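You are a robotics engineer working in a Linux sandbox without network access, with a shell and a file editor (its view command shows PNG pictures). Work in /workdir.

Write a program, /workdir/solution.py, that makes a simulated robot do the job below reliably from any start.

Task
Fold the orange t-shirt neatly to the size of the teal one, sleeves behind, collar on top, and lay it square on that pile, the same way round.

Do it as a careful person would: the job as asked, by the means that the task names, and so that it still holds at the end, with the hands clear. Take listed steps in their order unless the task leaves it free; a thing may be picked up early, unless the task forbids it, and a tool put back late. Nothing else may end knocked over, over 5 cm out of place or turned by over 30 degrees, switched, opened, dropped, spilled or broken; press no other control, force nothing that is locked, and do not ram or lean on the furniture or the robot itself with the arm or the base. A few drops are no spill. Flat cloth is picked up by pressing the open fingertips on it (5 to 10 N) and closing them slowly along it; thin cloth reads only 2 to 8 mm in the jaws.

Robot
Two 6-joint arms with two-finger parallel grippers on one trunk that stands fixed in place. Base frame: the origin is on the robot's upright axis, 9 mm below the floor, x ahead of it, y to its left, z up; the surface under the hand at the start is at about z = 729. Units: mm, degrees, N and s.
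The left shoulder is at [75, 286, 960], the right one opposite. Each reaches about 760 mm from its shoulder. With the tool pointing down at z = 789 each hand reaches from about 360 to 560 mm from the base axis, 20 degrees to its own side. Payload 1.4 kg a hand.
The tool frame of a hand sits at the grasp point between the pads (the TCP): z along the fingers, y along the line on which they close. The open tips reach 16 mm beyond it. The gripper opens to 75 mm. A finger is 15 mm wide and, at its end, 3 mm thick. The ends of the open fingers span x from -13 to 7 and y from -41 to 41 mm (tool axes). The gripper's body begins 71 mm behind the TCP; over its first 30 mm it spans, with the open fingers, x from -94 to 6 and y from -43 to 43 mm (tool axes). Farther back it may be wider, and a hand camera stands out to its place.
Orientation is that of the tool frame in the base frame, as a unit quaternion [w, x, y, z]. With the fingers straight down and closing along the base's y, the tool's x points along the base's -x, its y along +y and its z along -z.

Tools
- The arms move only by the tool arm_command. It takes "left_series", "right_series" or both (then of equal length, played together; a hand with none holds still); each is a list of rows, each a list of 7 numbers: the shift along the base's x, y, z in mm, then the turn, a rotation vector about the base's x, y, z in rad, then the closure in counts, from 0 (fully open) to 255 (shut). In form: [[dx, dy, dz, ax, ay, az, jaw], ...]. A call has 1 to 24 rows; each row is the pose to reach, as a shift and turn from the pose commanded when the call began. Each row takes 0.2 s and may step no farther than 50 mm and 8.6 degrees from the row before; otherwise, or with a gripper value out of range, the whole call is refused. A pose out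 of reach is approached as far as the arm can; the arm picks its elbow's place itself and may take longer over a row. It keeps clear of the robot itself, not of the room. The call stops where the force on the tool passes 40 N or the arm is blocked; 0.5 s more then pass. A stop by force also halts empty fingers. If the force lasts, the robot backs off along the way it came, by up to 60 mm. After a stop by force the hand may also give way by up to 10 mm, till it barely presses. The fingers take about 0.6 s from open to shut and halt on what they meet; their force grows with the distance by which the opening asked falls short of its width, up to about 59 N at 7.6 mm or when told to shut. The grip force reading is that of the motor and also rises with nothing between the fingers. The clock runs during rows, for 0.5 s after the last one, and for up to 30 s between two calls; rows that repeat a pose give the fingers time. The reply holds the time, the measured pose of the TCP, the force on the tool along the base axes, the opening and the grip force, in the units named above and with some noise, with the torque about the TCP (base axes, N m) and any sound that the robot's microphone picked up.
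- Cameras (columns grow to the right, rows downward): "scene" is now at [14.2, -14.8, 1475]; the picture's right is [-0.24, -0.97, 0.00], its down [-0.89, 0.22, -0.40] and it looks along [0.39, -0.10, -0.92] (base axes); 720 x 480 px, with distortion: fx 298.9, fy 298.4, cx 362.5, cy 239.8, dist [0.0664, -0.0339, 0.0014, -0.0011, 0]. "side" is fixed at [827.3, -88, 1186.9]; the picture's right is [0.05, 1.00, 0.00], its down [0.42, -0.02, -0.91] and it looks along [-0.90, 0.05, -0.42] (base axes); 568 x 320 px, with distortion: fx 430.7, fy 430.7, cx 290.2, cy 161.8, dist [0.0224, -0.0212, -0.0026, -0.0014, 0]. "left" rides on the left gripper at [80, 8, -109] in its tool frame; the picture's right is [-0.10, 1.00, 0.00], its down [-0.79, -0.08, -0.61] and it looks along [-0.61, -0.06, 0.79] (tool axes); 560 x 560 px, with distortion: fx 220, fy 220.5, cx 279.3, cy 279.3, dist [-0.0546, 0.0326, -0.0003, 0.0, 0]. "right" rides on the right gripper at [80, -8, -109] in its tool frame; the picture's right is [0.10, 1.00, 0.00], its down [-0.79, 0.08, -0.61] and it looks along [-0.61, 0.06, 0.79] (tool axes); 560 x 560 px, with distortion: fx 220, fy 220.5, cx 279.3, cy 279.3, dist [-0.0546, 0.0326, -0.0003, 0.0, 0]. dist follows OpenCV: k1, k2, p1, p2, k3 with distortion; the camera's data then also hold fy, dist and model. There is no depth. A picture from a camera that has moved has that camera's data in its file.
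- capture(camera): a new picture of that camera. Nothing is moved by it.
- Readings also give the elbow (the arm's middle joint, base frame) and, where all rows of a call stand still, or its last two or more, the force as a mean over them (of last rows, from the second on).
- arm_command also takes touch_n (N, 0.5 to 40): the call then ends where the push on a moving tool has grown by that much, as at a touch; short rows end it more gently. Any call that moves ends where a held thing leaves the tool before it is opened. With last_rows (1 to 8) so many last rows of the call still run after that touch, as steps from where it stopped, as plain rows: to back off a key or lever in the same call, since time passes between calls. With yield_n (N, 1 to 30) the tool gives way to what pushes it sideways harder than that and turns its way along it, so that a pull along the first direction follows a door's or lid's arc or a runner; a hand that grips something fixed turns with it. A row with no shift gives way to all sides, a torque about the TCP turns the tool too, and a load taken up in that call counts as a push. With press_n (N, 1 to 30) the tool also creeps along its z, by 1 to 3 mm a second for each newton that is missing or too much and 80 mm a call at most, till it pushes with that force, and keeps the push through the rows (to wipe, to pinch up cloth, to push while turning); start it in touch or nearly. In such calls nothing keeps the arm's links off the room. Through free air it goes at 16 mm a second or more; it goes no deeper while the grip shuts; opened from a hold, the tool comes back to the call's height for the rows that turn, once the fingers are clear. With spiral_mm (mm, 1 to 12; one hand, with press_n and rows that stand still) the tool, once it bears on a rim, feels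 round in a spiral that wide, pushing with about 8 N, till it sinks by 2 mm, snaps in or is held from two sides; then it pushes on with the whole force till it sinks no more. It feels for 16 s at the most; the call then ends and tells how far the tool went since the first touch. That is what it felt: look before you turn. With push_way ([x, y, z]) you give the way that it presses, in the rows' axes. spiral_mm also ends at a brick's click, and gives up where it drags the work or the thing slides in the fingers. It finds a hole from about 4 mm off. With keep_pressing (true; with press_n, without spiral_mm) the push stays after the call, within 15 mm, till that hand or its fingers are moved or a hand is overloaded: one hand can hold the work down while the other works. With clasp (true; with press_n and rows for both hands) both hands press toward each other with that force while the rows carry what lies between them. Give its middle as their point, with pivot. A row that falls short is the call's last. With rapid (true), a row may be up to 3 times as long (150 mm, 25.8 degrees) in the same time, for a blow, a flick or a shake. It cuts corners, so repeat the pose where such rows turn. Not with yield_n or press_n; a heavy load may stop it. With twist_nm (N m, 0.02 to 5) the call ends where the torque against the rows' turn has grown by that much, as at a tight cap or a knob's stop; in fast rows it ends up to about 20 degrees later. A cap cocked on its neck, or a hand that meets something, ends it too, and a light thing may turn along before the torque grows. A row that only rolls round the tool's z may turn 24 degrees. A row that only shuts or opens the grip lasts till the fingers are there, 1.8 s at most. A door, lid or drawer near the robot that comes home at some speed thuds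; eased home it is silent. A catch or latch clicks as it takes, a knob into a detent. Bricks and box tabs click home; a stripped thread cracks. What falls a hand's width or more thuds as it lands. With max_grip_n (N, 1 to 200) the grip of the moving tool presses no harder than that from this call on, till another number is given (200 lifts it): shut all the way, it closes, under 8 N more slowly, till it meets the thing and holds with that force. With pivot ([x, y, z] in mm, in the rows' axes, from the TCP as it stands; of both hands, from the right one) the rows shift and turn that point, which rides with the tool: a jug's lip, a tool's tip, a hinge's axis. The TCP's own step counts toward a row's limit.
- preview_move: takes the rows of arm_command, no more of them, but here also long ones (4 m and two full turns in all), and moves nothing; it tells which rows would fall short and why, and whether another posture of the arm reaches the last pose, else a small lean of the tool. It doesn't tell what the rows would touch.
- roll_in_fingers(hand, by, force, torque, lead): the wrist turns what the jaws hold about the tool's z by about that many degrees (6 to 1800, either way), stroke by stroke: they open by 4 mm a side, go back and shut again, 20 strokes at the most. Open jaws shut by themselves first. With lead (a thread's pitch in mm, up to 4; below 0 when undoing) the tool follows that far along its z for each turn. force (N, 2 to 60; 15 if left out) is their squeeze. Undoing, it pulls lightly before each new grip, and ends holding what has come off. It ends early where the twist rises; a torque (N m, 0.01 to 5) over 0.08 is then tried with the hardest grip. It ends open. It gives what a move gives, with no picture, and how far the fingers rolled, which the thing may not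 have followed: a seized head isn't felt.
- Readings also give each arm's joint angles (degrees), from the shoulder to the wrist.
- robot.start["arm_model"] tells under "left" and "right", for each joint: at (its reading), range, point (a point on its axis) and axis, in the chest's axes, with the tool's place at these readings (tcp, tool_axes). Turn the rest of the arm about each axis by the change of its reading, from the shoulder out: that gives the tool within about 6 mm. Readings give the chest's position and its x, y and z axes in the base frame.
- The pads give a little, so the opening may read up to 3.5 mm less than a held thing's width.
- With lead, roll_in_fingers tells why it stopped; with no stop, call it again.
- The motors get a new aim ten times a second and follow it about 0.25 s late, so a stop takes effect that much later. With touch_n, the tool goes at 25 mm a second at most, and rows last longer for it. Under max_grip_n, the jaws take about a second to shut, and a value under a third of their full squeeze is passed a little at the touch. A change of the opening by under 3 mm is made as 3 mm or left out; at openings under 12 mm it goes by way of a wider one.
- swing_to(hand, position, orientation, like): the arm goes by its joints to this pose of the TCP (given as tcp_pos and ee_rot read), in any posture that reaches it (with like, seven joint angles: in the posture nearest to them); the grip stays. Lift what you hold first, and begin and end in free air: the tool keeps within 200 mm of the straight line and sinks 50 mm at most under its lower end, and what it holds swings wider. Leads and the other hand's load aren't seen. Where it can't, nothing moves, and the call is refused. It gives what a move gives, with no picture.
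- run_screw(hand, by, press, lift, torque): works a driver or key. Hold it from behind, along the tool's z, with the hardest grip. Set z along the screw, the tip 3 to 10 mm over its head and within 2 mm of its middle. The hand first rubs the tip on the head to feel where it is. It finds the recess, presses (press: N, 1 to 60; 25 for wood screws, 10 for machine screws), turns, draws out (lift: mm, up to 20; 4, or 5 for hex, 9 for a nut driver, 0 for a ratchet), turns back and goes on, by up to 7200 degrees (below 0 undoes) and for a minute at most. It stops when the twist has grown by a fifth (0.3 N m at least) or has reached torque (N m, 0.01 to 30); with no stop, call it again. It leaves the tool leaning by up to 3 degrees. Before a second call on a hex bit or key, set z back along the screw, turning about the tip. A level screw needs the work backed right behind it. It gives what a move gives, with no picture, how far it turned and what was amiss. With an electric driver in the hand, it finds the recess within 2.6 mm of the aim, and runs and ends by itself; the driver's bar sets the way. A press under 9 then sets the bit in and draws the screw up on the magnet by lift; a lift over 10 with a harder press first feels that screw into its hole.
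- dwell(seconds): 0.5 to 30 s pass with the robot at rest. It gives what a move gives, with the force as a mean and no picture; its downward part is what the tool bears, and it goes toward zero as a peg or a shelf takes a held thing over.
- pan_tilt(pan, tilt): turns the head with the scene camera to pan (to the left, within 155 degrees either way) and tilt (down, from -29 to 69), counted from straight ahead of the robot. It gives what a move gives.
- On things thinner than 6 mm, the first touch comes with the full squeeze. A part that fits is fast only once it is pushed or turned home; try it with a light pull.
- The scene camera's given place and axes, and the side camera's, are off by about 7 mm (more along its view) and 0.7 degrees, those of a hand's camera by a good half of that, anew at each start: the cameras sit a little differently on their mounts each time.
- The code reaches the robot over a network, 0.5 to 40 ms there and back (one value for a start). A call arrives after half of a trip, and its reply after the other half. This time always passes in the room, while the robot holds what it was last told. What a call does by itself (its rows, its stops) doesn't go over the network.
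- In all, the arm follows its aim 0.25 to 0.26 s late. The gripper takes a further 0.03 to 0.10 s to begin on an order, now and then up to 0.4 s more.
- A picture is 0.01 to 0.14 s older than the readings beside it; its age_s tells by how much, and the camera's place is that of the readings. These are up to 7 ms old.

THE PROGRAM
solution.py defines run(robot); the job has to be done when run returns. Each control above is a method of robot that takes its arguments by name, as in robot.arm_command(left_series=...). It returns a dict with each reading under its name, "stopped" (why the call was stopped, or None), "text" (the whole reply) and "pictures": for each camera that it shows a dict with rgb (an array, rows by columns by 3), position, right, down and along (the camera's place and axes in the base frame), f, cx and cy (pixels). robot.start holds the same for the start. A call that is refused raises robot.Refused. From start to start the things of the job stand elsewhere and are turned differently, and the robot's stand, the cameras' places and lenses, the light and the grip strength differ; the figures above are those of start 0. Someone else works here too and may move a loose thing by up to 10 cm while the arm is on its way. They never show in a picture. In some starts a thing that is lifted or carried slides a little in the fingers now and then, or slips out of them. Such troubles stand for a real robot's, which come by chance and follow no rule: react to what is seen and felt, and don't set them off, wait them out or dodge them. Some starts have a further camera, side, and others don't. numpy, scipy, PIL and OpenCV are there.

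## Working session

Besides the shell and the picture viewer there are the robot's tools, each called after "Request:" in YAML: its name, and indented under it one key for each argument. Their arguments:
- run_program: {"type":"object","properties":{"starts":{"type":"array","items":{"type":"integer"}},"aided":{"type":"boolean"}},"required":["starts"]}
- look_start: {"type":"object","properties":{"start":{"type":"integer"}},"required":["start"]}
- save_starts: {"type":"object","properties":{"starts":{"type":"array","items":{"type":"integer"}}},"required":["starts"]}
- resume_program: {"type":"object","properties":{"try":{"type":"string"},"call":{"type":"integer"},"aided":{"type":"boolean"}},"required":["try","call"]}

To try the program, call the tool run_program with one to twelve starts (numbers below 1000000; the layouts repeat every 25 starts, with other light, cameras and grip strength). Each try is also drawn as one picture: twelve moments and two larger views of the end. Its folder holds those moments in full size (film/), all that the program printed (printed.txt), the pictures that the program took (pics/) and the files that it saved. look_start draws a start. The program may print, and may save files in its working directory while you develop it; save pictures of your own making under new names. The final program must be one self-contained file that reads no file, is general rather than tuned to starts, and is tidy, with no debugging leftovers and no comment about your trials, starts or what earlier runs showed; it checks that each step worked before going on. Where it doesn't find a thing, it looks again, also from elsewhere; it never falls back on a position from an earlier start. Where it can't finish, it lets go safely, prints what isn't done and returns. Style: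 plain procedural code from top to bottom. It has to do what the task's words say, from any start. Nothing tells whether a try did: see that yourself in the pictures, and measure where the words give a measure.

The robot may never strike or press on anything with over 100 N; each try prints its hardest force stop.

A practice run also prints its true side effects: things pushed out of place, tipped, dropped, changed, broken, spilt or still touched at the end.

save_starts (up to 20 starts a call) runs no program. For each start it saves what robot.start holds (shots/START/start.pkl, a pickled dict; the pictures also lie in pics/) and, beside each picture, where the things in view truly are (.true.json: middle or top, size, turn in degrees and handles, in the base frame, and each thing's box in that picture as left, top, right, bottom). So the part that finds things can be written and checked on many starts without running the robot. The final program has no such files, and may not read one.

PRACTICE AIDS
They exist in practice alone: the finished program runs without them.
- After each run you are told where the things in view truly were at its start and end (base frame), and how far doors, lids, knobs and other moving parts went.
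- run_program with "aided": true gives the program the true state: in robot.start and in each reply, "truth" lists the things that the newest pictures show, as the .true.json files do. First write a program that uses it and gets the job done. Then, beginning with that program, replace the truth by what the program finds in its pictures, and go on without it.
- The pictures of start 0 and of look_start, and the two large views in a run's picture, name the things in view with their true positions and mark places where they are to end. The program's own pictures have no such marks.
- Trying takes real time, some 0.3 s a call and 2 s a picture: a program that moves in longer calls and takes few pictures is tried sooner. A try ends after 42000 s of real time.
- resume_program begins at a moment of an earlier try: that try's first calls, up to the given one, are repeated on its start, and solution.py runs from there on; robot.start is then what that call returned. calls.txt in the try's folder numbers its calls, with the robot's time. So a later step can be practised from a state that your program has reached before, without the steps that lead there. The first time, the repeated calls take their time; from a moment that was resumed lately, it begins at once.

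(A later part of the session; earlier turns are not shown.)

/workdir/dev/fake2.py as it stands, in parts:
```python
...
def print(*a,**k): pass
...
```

```bash
cd /workdir/dev; cat t3.py; cat x_t.py; cat x_v.py; cat edit.py
```

```text
from S import *
ims=[]; D=[]
for j in runs('045'):
    last={}
    for k,c in enumerate(j['caps']):
        if tag(c,'<< hanging_length') and k+1<len(j['caps']) and tag(j['caps'][k+1],'STEP') and tag(j['caps'][k-1],'>> lay_open'):
            p=pic(j,c); a,b=last['l']-13*UP,last['r']-13*UP; m=(a+b)/2; d=unit(a-b)
            held=[l for l in c['lines'] if l.count('| ')==2 and float(l.split(' w')[1].split()[0])<15][-1]; e=[nums(x)[:3] for x in held.split('|')[1:]]
            pose=np.r_[(e[0]+e[1])[:2]/2,heading(e[0]-e[1])-90]
            D.append((j['n'],p,a,b,local(find_shirt(j,pic(j,j['caps'][k+1])),pose)))
            px=project(p,m+np.arange(300,-300,-5.)[None,:,None]*d-np.arange(-30,520,5.)[:,None,None]*UP).astype(np.float32)
            im=cv2.remap(p['rgb'],px[...,0],px[...,1],cv2.INTER_LINEAR); o=D[-1][-1]
            cv2.polylines(im,[np.c_[(300-o[:,0])/5,(30-o[:,1])/5].astype(np.int32)],True,(0,0,255)); ims.append(label(im,j['n']))
        for l in c['lines']:
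            for h,x in re.findall(r'\| ([lr]) (\[.*?\])',l): last[h]=nums(x)
pickle.dump(D,open('/tmp/hang.pkl','wb')); save('m.png',montage(ims,12))

def run(robot):
    job=resume(robot); job['adrift']=set(); pile=job['pile']
    folded,size,jut=measure_folded(see_shirt(job,12)[0],pile[2]); pile=job['pile']
    print("PLAN packet %.0f %.0f %.0f" % (*size, jut), folded)
    if T.get('stage'):
        slide_folded(job,folded,np.r_[placed(T['stage'][:2],pile),pile[2]+T['stage'][2]])
        folded,size,jut=measure_folded(see_shirt(job,12)[0],pile[2])
    g=np.array(T['grip'](size/2)); place=placed(g,folded); hand='right'
    if T.get('eye'): travel(job,{'left':stance_at(above(job,(310,-150),70),tool_rot(-60,20),75)})
    rot=turned(at(way(folded[2]+T['axis']-90),0),T['bank'])@tool_rot(folded[2]+T['axis']-90,T.get('lean',0))
    pinch(job,{hand:(place,rot)},T['gap'])
    rot=turned(UP,pile[2]-folded[2])@rot; s=local(place,pile); g=g+T.get('past',0)
    for part in T['route']:
        way_=[(above(job,placed(s+(g-s)*k,pile),h),turned(at(way(pile[2]+T['axis']-90),0),-t)@rot) for k,h,t in part]
        carry(job,{hand:way_},[T['step']]*len(part))
        if T.get('eye'): seq(job,*part[-1],cams=('left',))
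    let_go(job,[hand],T['open'])
    lies_neatly(job)
    if T.get('pat'):
        rot=tool_rot(pile[2]); hover(job,{hand:(placed(T['pat'][0],pile),rot)},75)
        carry(job,{hand:[(above(job,placed(p,pile),h),rot) for p in T['pat'] for h in (100,60,40,40,100)]},[40,20,8,8,25]*len(T['pat'])); let_go(job,[hand],75)
        lies_neatly(job)

T=dict(grip=lambda h:(18-h[0],-58),axis=75,bank=10,gap=56,step=14,open=50,route=[[(.03,50,10),(.14,105,35),(.35,120,45),(.6,112,45),(.85,88,40),(1,68,25),(1,54,10)]])
import re,glob
def replace_def(name,new):
    """replace a top-level function in whichever part holds it"""
    for f in sorted(glob.glob('/workdir/dev/[a-f]_*.py')):
        s=open(f).read(); m=re.search(r'^def %s\(.*?(?=^\S|\Z)'%name,s,re.S|re.M)
        if m:
            new=new.strip('\n'); tail='\n\n\n' if m.end()<len(s) else '\n'
            open(f,'w').write(s[:m.start()]+(new+tail if new else '')+s[m.end():]); return
    raise KeyError(name)
def sub(old,new):
    hits=[f for f in sorted(glob.glob('/workdir/dev/[a-f]_*.py')) for _ in range(open(f).read().count(old))]
    assert len(hits)==1,(len(hits),old)
    s=open(hits[0]).read(); open(hits[0],'w').write(s.replace(old,new))
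```

```bash
cd /workdir/dev; mkdir -p bak/c7; cp [a-f]_*.py bak/c7; cat S.py; cat t1.py; cat t2.py; cat fake2.py | tail -32; cat sum.py; nproc
```

```text
import glob,pickle,json,sys
from common import montage,save,loadpic
for f in sorted(glob.glob('/workdir/dev/[a-f]_*.py')): exec(compile(open(f).read(),f,'exec'))
np.set_printoptions(precision=1,suppress=True,linewidth=200)
def surveys():
    for d in sorted(glob.glob('/workdir/runs/015_*'),key=lambda d:int(d.split('start')[1])):
        s=pickle.load(open(d+'/survey.pkl','rb')); s['n']=int(d.split('start')[1]); s['T']={t['name']:t for t in s['truth']}
        s['table']=s['T']['orange t-shirt']['own_corners'][2][2]-1; s['p']=corrected(s['pic'],s['fix']); yield s
def upright(im,sc=1): return cv2.resize(np.ascontiguousarray(im.transpose(1,0,2)[::-1,::-1]).clip(0,255).astype(np.uint8),None,fx=sc,fy=sc,interpolation=cv2.INTER_AREA)
def cells(P): return np.round((np.asarray(P)-CORNER)/CELL).astype(np.int32)
def label(im,t): cv2.putText(im,str(t),(3,14),0,0.5,(255,255,0),3); cv2.putText(im,str(t),(3,14),0,0.5,(0,0,0),1); return im
import os
if os.path.exists('/workdir/tmp/m.png'): os.remove('/workdir/tmp/m.png')
import re
def runs(prefix):
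    """parse logs: job (fix, table_z, pile, table), list of captures with the log lines following"""
    for d in sorted(glob.glob(f'/workdir/runs/{prefix}*'),key=lambda d:(d.split('_start')[0],int(d.split('start')[1]))):
        if not os.path.exists(d+'/log.txt'): continue
        fs=[f for f in sorted(glob.glob(d+'/pics/*.png')) if not os.path.basename(f).startswith('000')]
        if not glob.glob(d+'/pics/000_*'): fs=fs[len(fs)-len(re.findall(r'^#\d+ capture',open(d+'/log.txt').read(),re.M)):]
        caps=[]; job={'n':int(d.split('start')[1]),'dir':d,'caps':caps,'camera_fix':np.zeros(6),'table_z':725.}
        for l in open(d+'/log.txt'):
            l=l.rstrip()
            if re.match(r'#\d+ capture',l):
                t=l.split(' ',3)[3] if len(l.split(' ',3))>3 else ''
                caps.append({'f':fs[len(caps)] if len(caps)<len(fs) else None,'truth':eval(t) if t.strip() else None,'lines':[],'call':int(l.split()[0][1:])})
            elif l.startswith(('None ','SURVEY ')):
                v=[float(x) for x in re.findall(r'-?\d+\.?\d*',l)]
                job.update(table_z=v[0],pile=np.array(v[1:4]),table=np.array(v[4:7]),camera_fix=np.array(v[7:13]))
            elif caps: caps[-1]['lines'].append(l)
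        job['steps']=[c for c in caps if any(l.startswith('STEP') for l in c['lines'])]
        yield job
def pic(job,c): return balanced(corrected(loadpic(c['f']),job['camera_fix'])) if 'scene' in c['f'] else loadpic(c['f'])
def plan(p,pose,half,res,z):
    u=np.arange(half[0],-half[0],-res); v=np.arange(half[1],-half[1],-res)
    return resample(p,placed(np.dstack(np.meshgrid(u,v)),pose),z).clip(0,255).astype(np.uint8)
def box(pose,size): return placed(np.array([[1,1],[1,-1],[-1,-1],[-1,1]])*np.array(size)/2,pose)
def draw_layout(j,n,polys=(),res=5):
    im=np.full((int(1000/res),int(1500/res),3),255,np.uint8); px=lambda P:np.round(np.stack([750-np.asarray(P)[...,1],950-np.asarray(P)[...,0]],-1)/res).astype(np.int32)
    cv2.fillPoly(im,[px(box(j['table'],TABLE_SIZE))],(215,215,215)); cv2.fillPoly(im,[px(placed(FOLDED_SHAPE,j['pile']))],(40,190,180))
    cv2.polylines(im,[px(box([-50,0,0],(840,400)))],True,(0,0,0))
    for h in HANDS: cv2.circle(im,px(BASE[h][:2]).tolist(),int(620/res),(140,140,255))
    for P,c in polys: cv2.polylines(im,[px(P)],True,c,1,cv2.LINE_AA)
    return label(im,n)
def nums(l): return np.array([float(x) for x in re.findall(r'-?\d+\.?\d*',l[l.index('['):])])
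def tag(c,t):
    for l in c['lines']:
        if l.startswith(t): return l
from S import *
L=pickle.load(open('layouts.pkl','rb'))
DRAWS=[(-58,165),(-40,125),(-25,95),(0,40),(25,-20),(60,-100),(-58,60),(-58,-40)]
for n in range(25):
    job=L[n]; pile=job['pile']; print('%2d'%n,end=' ')
    for v,ahead in DRAWS:
        start=np.r_[placed([228,ahead],pile),pile[2]]; point=(-74,v); out=[]
        for hand in HANDS:
            c=pressing_cost(job,hand,placed(point,start))+abs(wrap(2*(GRIP_YAWS+90-pile[2]-75)))/2+strain(job,hand,above(job,placed(point,pile),52),GRIP_ROTS)
            out.append((c.min(),hand[0],GRIP_LEANS[c.argmin()]))
        s=min(pressing_cost(job,h,placed((0,-30),start)).min() for h in HANDS)
        print('| %4.0f%s%+3.0f s%-4.0f'%(*min(out),s),end='')
    print()
from S import *
import time
L=pickle.load(open('layouts.pkl','rb')); ims=[]
for span,drop in ((440,350),(520,320)):
  for n in (0,1,2,6,9,10,12,17,19,20):
    j=L[n]; t=time.time(); p,r=plan_open_lay(j,span,drop); a=list(r.values())[0]; e=a[-1][0]; l=min(a[0][1]+30,drop)
    ims.append(draw_layout(j,'%d %s %.0f %.1fs'%(n,list(r)[0][0],a[0][1],time.time()-t),[(placed(mirrored([(e,0),(e-30,80),(150,80),(150,l)]),p),(255,120,0))],res=6))
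save('m.png',montage(ims,5))
        return d
    def arm_command(r,rapid=False,**k):
        B={h:arm_balls(h,*r.p[h][:2]) for h in HANDS}
        for h in HANDS:
            if h+'_series' in k:
                rows=np.array(k[h+'_series']); p,Rm,g=r.p[h]; Rs=Rotation.from_rotvec(rows[:,3:6]).as_matrix()@Rm
                jr=joint_room(h,p+rows[:,:3],Rs); r.lim=min(r.lim,jr.min()); jr.min()<-8 and _print('\n',h,jr.round(),joints_for(h,p+rows[:,:3],Rs)[jr.argmin()],joint_room(h,p,Rm)); B[h]=arm_balls(h,p+rows[:,:3],Rs); r.p[h]=(p+rows[-1,:3],Rs[-1],75*(1-rows[-1,6]/255))
        r.room=min(r.room,room_between(*B.values()).min()); return r.rep()
def dense(P): P=np.asarray(P,float); return np.vstack([np.linspace(a,b,int(np.linalg.norm(a-b)/2)+2)[:-1] for a,b in zip(P,np.roll(P,-1,0))])
top=[(0,-12),(29,-9),(47,0),(62,-15)]; FULL=top+[(140,-40),(252,-93),(198,-177),(150,-172),(151,-428)]; NARROW=top+[(90,-23),(84,-428)]
def shape(a,b): return np.vstack([a,np.array(b)[::-1]*[-1,1]])
W={}
see_shirt=lambda job,h=0:(dense(placed(W["shape"],W["pose"])),None); seq=lambda *a:0
_slide=slide
def slide(job,marks,poses): _slide(job,marks,poses); W['pose']=poses[-1]; W['n']+=1
_cg=choose_grips
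def choose_grips(*a): r=_cg(*a); W['c'].append(int(r[0])); return r
_lg=let_go
def let_go(job,hands,*a): W['t']=[int(np.degrees(np.arccos(-.99999*job['aim'][h][1][2,2]))) for h in hands]; _lg(job,hands,*a)
def rep(n): _print('| %s c%s r%.0f j%.0f t%s'%(n,W['c'][:2],r.room,r.lim,W.get('t')),end=' '); r.reset(); W['c']=[]
for n in eval(sys.argv[1]):
  P={h:plan_lays(dict(L[n],plans={}),h) for h in (HANDS,HANDS[::-1])}
  for hands,(c,side,a,b) in P.items():
    if c>P[hands[::-1]][0]+150: continue
    r=R(); job=dict(L[n],robot=r,reply=r.rep(),aim=dict(r.p),adrift=set(),misses=0); W.update(c=[],n=0); _print('%2d'%n,'ta'[hands!=HANDS],end=' ')
    grips=choose_grips(job,{h:(placed([s*145,-310],a),a[2]-s*45) for h,s in zip(hands,(1,-1))},.3)[1]; W['c']=[]
    for h in HANDS: r.p[h]=job['aim'][h]=stance_at(above(job,grips[h][0],220),grips[h][1],0)
    W.update(shape=shape(FULL,FULL),pose=a); fold_first_side(job,grips,hands,side,a,b); rep('S1')
    W.update(shape=shape(*[FULL,NARROW][::side]),pose=np.r_[placed([-side*230,90],b),b[2]-side*95]); col=fold_second_side(job,hands,side,b); rep('S2')
    W.update(shape=shape(NARROW,NARROW)); f=fold_in_half(job,W['pose'][2],hands[::-side]); rep('H')
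    if f is not None: W.update(shape=FOLDED_SHAPE,pose=np.r_[placed([0,-335],W["pose"]),f],n=0); _print(W["pose"].astype(int),end=""); lay_on_pile(job,f); rep('T%d'%W['n'])
    _print(flush=True)
"""sum.py RUN: one compact line of events per start"""
import sys,glob,re
for d in sorted(glob.glob(f'/workdir/runs/{sys.argv[1]}*'),key=lambda d:int(d.split('start')[1])):
    out=[]; t=''; n=''
    for l in open(d+'/log.txt'):
        l=l.rstrip(); m=re.match(r'#(\d+) t([\d.]+)',l)
        if m: n,t=m.groups()
        if l.startswith('>> '):
            a={'spread_by_corners':'spread','take_by_hem':'HEM','lay_open':'','fold_first_side':'S1@'+n,'fold_second_side':'S2@'+n,'fold_in_half':'H4@'+n,'slide':'sl','draw_onto_pile':'T@'+n}.get(l[3:],l[3:])
            if a: out.append(a)
        elif l.startswith('<< pinch') and l.endswith('False'): out.append('miss')
        elif l=='<< hem_grips True': out.append('HEM')
        elif l=='<< corner_grips True': out.append('sp')
        elif l.startswith('<< lies_neatly'): out.append('NEAT' if 'True' in l else 'UNNEAT')
        elif l.startswith('<< fold_and_stack') and not l.endswith(('is not folded','None')): out.append('BAD:'+l.split()[-1])
        elif l.startswith('<< lift_taut'): out.append(l.split()[-1])
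        elif l.startswith('PLAN collar'): out.append('('+l[12:l.index('[')].strip()+')')
        elif l.startswith('PILE MOVED folded teal'): v=[float(x) for x in re.findall(r'-?\d+\.?\d*',l)]; out.append('PM%s:%.0f'%(n,((v[0]-v[3])**2+(v[1]-v[4])**2)**.5))
        elif l.startswith(('BAD','OK','Not done')): out.append(l[:60])
        elif 'Error' in l or 'Refused' in l: out.append(l[:80])
        elif '!!' in l: out.append('!'+('lean' if 'leant' in l else 'body' if "robot's body" in l else 'reach' if 'out of reach' in l else l[l.index('!!')+3:][:30])+n)
    print(d.split('start')[1],'t'+t,*out)
2
```

```bash
cd /workdir/dev; python3 -c "
import pickle,numpy as np
np.set_printoptions(precision=0,suppress=True)
L=pickle.load(open('layouts.pkl','rb'))
for k in sorted(L): print(k,L[k]['pile'],L[k]['table'],round(L[k]['table_z']))
"; grep -h "PLAN S1\|PLAN strip\|PLAN packet" ../runs/045_start124/log.txt | cut -c1-200; for s in ../runs/045_*; do echo $s; grep -h "PLAN S1\|PLAN strip" $s/log.txt | head -3| cut -c1-170; done
```

```text
0 [ 389. -474.    1.] [468. -84.  -1.] 727
1 [ 264. -281.  -30.] [488. -81. -39.] 727
2 [ 357. -206.  -42.] [580.   6. -39.] 726
3 [ 420. -388.   28.] [ 477. -126.   -2.] 722
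4 [ 494. -518.  -17.] [ 642. -142.    3.] 722
5 [ 436. -363.    9.] [590. -83.   3.] 723
6 [ 368. -253.  -29.] [632. -25. -40.] 721
7 [ 421. -334.   24.] [538. -92.  -3.] 720
8 [ 154. -404.  -29.] [ 424. -211.  -46.] 719
9 [ 260. -184.  -45.] [580. -82. -47.] 719
10 [ 331. -461.  -55.] [ 485. -320.  -43.] 724
11 [ 314. -311.  -14.] [677. -52. -40.] 721
12 [471. -75. -23.] [523. 155.  -3.] 720
13 [ 216. -333.  -12.] [ 488. -129.  -45.] 716
14 [ 447. -598.   26.] [ 469. -222.   -1.] 709
15 [ 511. -618.   31.] [ 556. -268.   -6.] 719
16 [678. -26.  20.] [531. 174.  40.] 712
17 [ 313. -202.  -70.] [ 567. -114.  -48.] 714
18 [ 451. -297.  -30.] [518. -46.  -6.] 713
19 [715. 159.  33.] [544. 362.  47.] 720
20 [658.  78.  35.] [488. 236.  51.] 711
21 [ 458. -171.   -4.] [595. 188.  -4.] 709
22 [ 494. -418.   28.] [ 514. -194.   -1.] 720
23 [ 463. -459.  -20.] [ 639. -187.    0.] 728
24 [ 262. -381.  -35.] [ 442. -199.  -43.] 720
PLAN S1 15 [ 487.13  -63.99 -103.42] [88.71 85.77 83.29 82.75] [ 150.99 -427.03]
PLAN strip 166 431 [ 390.39  -38.98 -102.21] [158.82 157.71 158.13 156.18 157.71 158.98 158.39 157.71 160.93]
PLAN strip 161 439 [ 425.53  -47.66 -164.79] [155.76 153.31 152.26 152.95 152.95 154.88 153.83 154.36 157.17]
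PLAN strip 163 434 [ 425.52  -47.8  -164.91] [156.8  157.17 157.32 158.21 158.21 158.58 159.1  158.21 159.99]
PLAN strip 164 434 [ 425.54  -48.15 -164.67] [152.44 158.04 158.75 159.62 159.62 159.1  160.15 158.75 160.5 ]
PLAN packet 171 205 7 [573.56 -11.28  23.6 ] [255.12 -55.89  58.86] ('right', 1, -25, 1.15)
PLAN packet 172 205 9 [ 480.17 -234.78  -31.59] [18.57 -2.69  3.58] ('right', 1, -25, 1.15)
../runs/045_start101
PLAN S1 19 [ 465.19   -0.91 -122.75] [90.94 92.88 93.73 94.11] [ 150.97 -436.06]
PLAN strip 195 432 [ 416.31   43.42 -120.89] [182.47 189.33 192.08 190.36 187.28 183.16 182.13 187.95 185.23]
PLAN strip 195 432 [ 437.4    20.23 -166.47] [179.   188.25 192.14 191.6  190.12 184.83 180.94 187.71 186.31]
../runs/045_start102
../runs/045_start105
PLAN S1 16 [410.28  -2.62  95.71] [80.32 69.38 63.61 53.06] [-149.93 -393.24]
PLAN strip 193 414 [367.28  -2.7   98.34] [190.94 186.12 179.89 174.24 170.28 164.64 153.87 142.58 135.77]
PLAN strip 198 418 [480.09 118.38 141.29] [194.27 186.78 182.1  176.48 171.47 168.35 153.99 148.36 142.12]
../runs/045_start109
PLAN S1 9 [513.47 -99.23 101.8 ] [102.48 100.08  92.63  88.27] [ 150.98 -432.87]
PLAN strip 189 446 [565.03 -88.03  96.7 ] [187.06 186.01 182.04 183.56 182.04 177.6  177.36 173.86 172.46]
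PLAN strip 188 455 [434.46  -9.21 153.86] [180.68 185.15 180.68 180.68 180.71 177.12 174.47 173.56 171.76]
../runs/045_start112
../runs/045_start113
PLAN S1 14 [467.3  -62.75 115.46] [99.41 93.05 88.57 86.68] [-150.9  -420.81]
PLAN strip 200 435 [405.15 -84.92 121.47] [199.29 196.54 192.74 189.61 186.58 180.8  175.3  170.19 164.97]
PLAN strip 199 437 [433.42 -58.13 171.19] [197.23 193.27 188.71 184.14 181.11 176.54 172.28 168.33 165.43]
../runs/045_start114
PLAN S1 13 [ 440.91    6.71 -104.42] [91.07 90.91 86.87 82.83] [ 151.   -422.65]
PLAN strip 188 426 [ 379.69   24.3  -104.33] [185.33 186.28 183.35 176.59 171.73 171.23 172.72 164.92 152.8 ]
PLAN strip 185 435 [ 432.68  -60.54 -170.92] [182.16 182.48 177.9  170.31 164.07 164.39 167.71 162.1  158.15]
../runs/045_start116
PLAN S1 22 [431.45 212.16  86.38] [79.41 74.26 75.09 73.94] [-150.92 -434.87]
PLAN strip 182 441 [380.7  211.86  87.09] [180.48 174.59 173.98 173.98 168.6  168.6  168.6  166.6  162.5 ]
PLAN strip 185 441 [421.29 282.69 147.78] [181.65 179.15 173.64 176.39 171.5  168.56 170.25 167.68 162.6 ]
../runs/045_start117
../runs/045_start119
../runs/045_start122
PLAN S1 16 [418.03  16.38 -98.94] [84.99 83.93 73.6  64.95] [ 150.3  -408.05]
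PLAN strip 199 430 [ 365.36   18.97 -102.17] [195.43 195.01 187.45 182.43 177.68 167.9  165.95 158.97 154.64]
PLAN strip 198 441 [ 433.26  -96.94 -153.47] [192.3  194.98 186.93 180.68 173.52 164.58 161.89 153.84 158.32]
../runs/045_start124
PLAN S1 15 [ 487.13  -63.99 -103.42] [88.71 85.77 83.29 82.75] [ 150.99 -427.03]
PLAN strip 166 431 [ 390.39  -38.98 -102.21] [158.82 157.71 158.13 156.18 157.71 158.98 158.39 157.71 160.93]
PLAN strip 161 439 [ 425.53  -47.66 -164.79] [155.76 153.31 152.26 152.95 152.95 154.88 153.83 154.36 157.17]
```

```bash
cd /workdir/dev; python3 sum.py 045; cat steps.py; python3 steps.py 045 "[102,117,119,105,109,113]" 6 0:7
```

```text
101 t221.2 sp 408 HEM 292 (27 w91 m0.83) S1@66 S2@83 H4@94 sl sl T@115 NameError: name 'snap' is not defined
102 t304.4 sp 409 sp 433 !reach68 sp 420 HEM 294 (20 w102 m0.81) change_hands HEM 256 (42 w77 m0.65) (48 w78 m0.54) (56 w78 m0.55) (47 w76 m0.59) draw_nearer sp 460 Not done: the t-shirt is not folded.
105 t329.9 sp 414 sp 440 sp 472 HEM 277 (40 w101 m0.84) S1@91 S2@108 H4@119 sl sl BAD:pile sp 218 sp 371 Not done: the t-shirt is not folded.
109 t315.6 sp 402 HEM 284 (38 w104 m0.74) change_hands HEM 270 (37 w92 m0.79) S1@83 miss miss S2@116 H4@127 sl miss sl T@156 NameError: name 'snap' is not defined
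112 t348.8 sp 222 sp 360 sp 471 sp 513 sp 451 sp 439 sp 466 sp 362 !reach148 sp 271 (132 w14 m0.22) !reach163 (230 w-80 m0.30) Not done: the t-shirt is not folded.
113 t243.0 sp 403 HEM 318 (20 w94 m0.73) S1@64 S2@81 H4@92 sl miss sl T@121 NameError: name 'snap' is not defined
114 t258.1 sp 404 HEM 289 (30 w99 m0.84) S1@66 S2@83 H4@94 sl sl sl T@119 PM124:38 NameError: name 'snap' is not defined
116 t234.8 sp 440 HEM 296 (16 w105 m0.72) S1@67 S2@84 H4@95 sl sl T@116 !reach120 PM121:23 NameError: name 'snap' is not defined
117 t356.5 sp 282 (154 w-1 m0.13) (103 w115 m0.33) (157 w-1 m0.17) sp 367 sp 484 draw_nearer miss sp 379 sp 512 sp 306 (127 w94 m0.19) (124 w88 m0.16) HEM 274 (37 w91 m0.31) (40 w95 m0.20) (52 w101 m0.29) (30 w89 m0.44) Not done: the t-shirt is not folded.
119 t308.5 draw_nearer draw_nearer sp 390 sp 462 HEM 293 (121 w85 m0.13) (47 w102 m0.20) (117 w67 m0.10) sp 378 PM122:5 HEM 285 (148 w26 m0.42) (132 w31 m0.27) Not done: the t-shirt is not folded.
122 t227.8 sp 410 HEM 288 (24 w101 m0.85) S1@66 S2@83 H4@94 sl sl T@114 PM119:20 NameError: name 'snap' is not defined
124 t256.2 sp 414 HEM 299 (19 w101 m0.72) S1@67 S2@84 H4@95 sl miss miss sl T@132 NameError: name 'snap' is not defined
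"""steps.py RUN starts res slice cols: plan views before each pick-up, with the pinches, span"""
from S import *
pre=sys.argv[1]; only=eval(sys.argv[2]) if len(sys.argv)>2 and sys.argv[2] else None; res=float(sys.argv[3]) if len(sys.argv)>3 else 4.5
sl=eval('np.s_[%s]'%sys.argv[4]) if len(sys.argv)>4 else np.s_[1:]
rows=[]
for j in runs(pre):
    if only and j['n'] not in only: continue
    r=[]
    for k,c in list(enumerate(j['steps']))[sl]:
        p=pic(j,c); o=find_shirt(j,p); m=(o.min(0)+o.max(0))/2 if o is not None else np.array([450,0.])
        act='H' if tag(c,'<< hem_grips True') else 'c' if tag(c,'<< corner_grips True') else 'd'; sp=(tag(c,'<< lift_taut') or ' -').split()[-1]
        im=plan(p,np.r_[m,0],(300,300),res,j['table_z']+6); q=lambda P:tuple(((300-(np.array(P[:2])-m)[::-1])/res).astype(int).tolist())
        for P in re.findall(r'[lr] (\[.*?\])',tag(c,'<< pinch') or ''): cv2.circle(im,q(nums(P)),4,(0,0,255))
        if c['truth']: cv2.circle(im,q(c['truth'][1]),2,(0,120,0),-1)
        r.append(label(im,'%d.%d %s%s'%(j['n'],k,act,sp)))
    rows.append(r)
n=max(map(len,rows)); cols=int(sys.argv[5]) if len(sys.argv)>5 else n
save('m.png',montage([i for r in rows for i in r+[np.zeros((1,1,3),np.uint8)]*((-len(r))%min(cols,n))],cols))
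```

```bash
cd /workdir/dev; python3 steps.py 045 "[102,117,119,105,112,101]" 4 0:8
```

```text
(no output)
```

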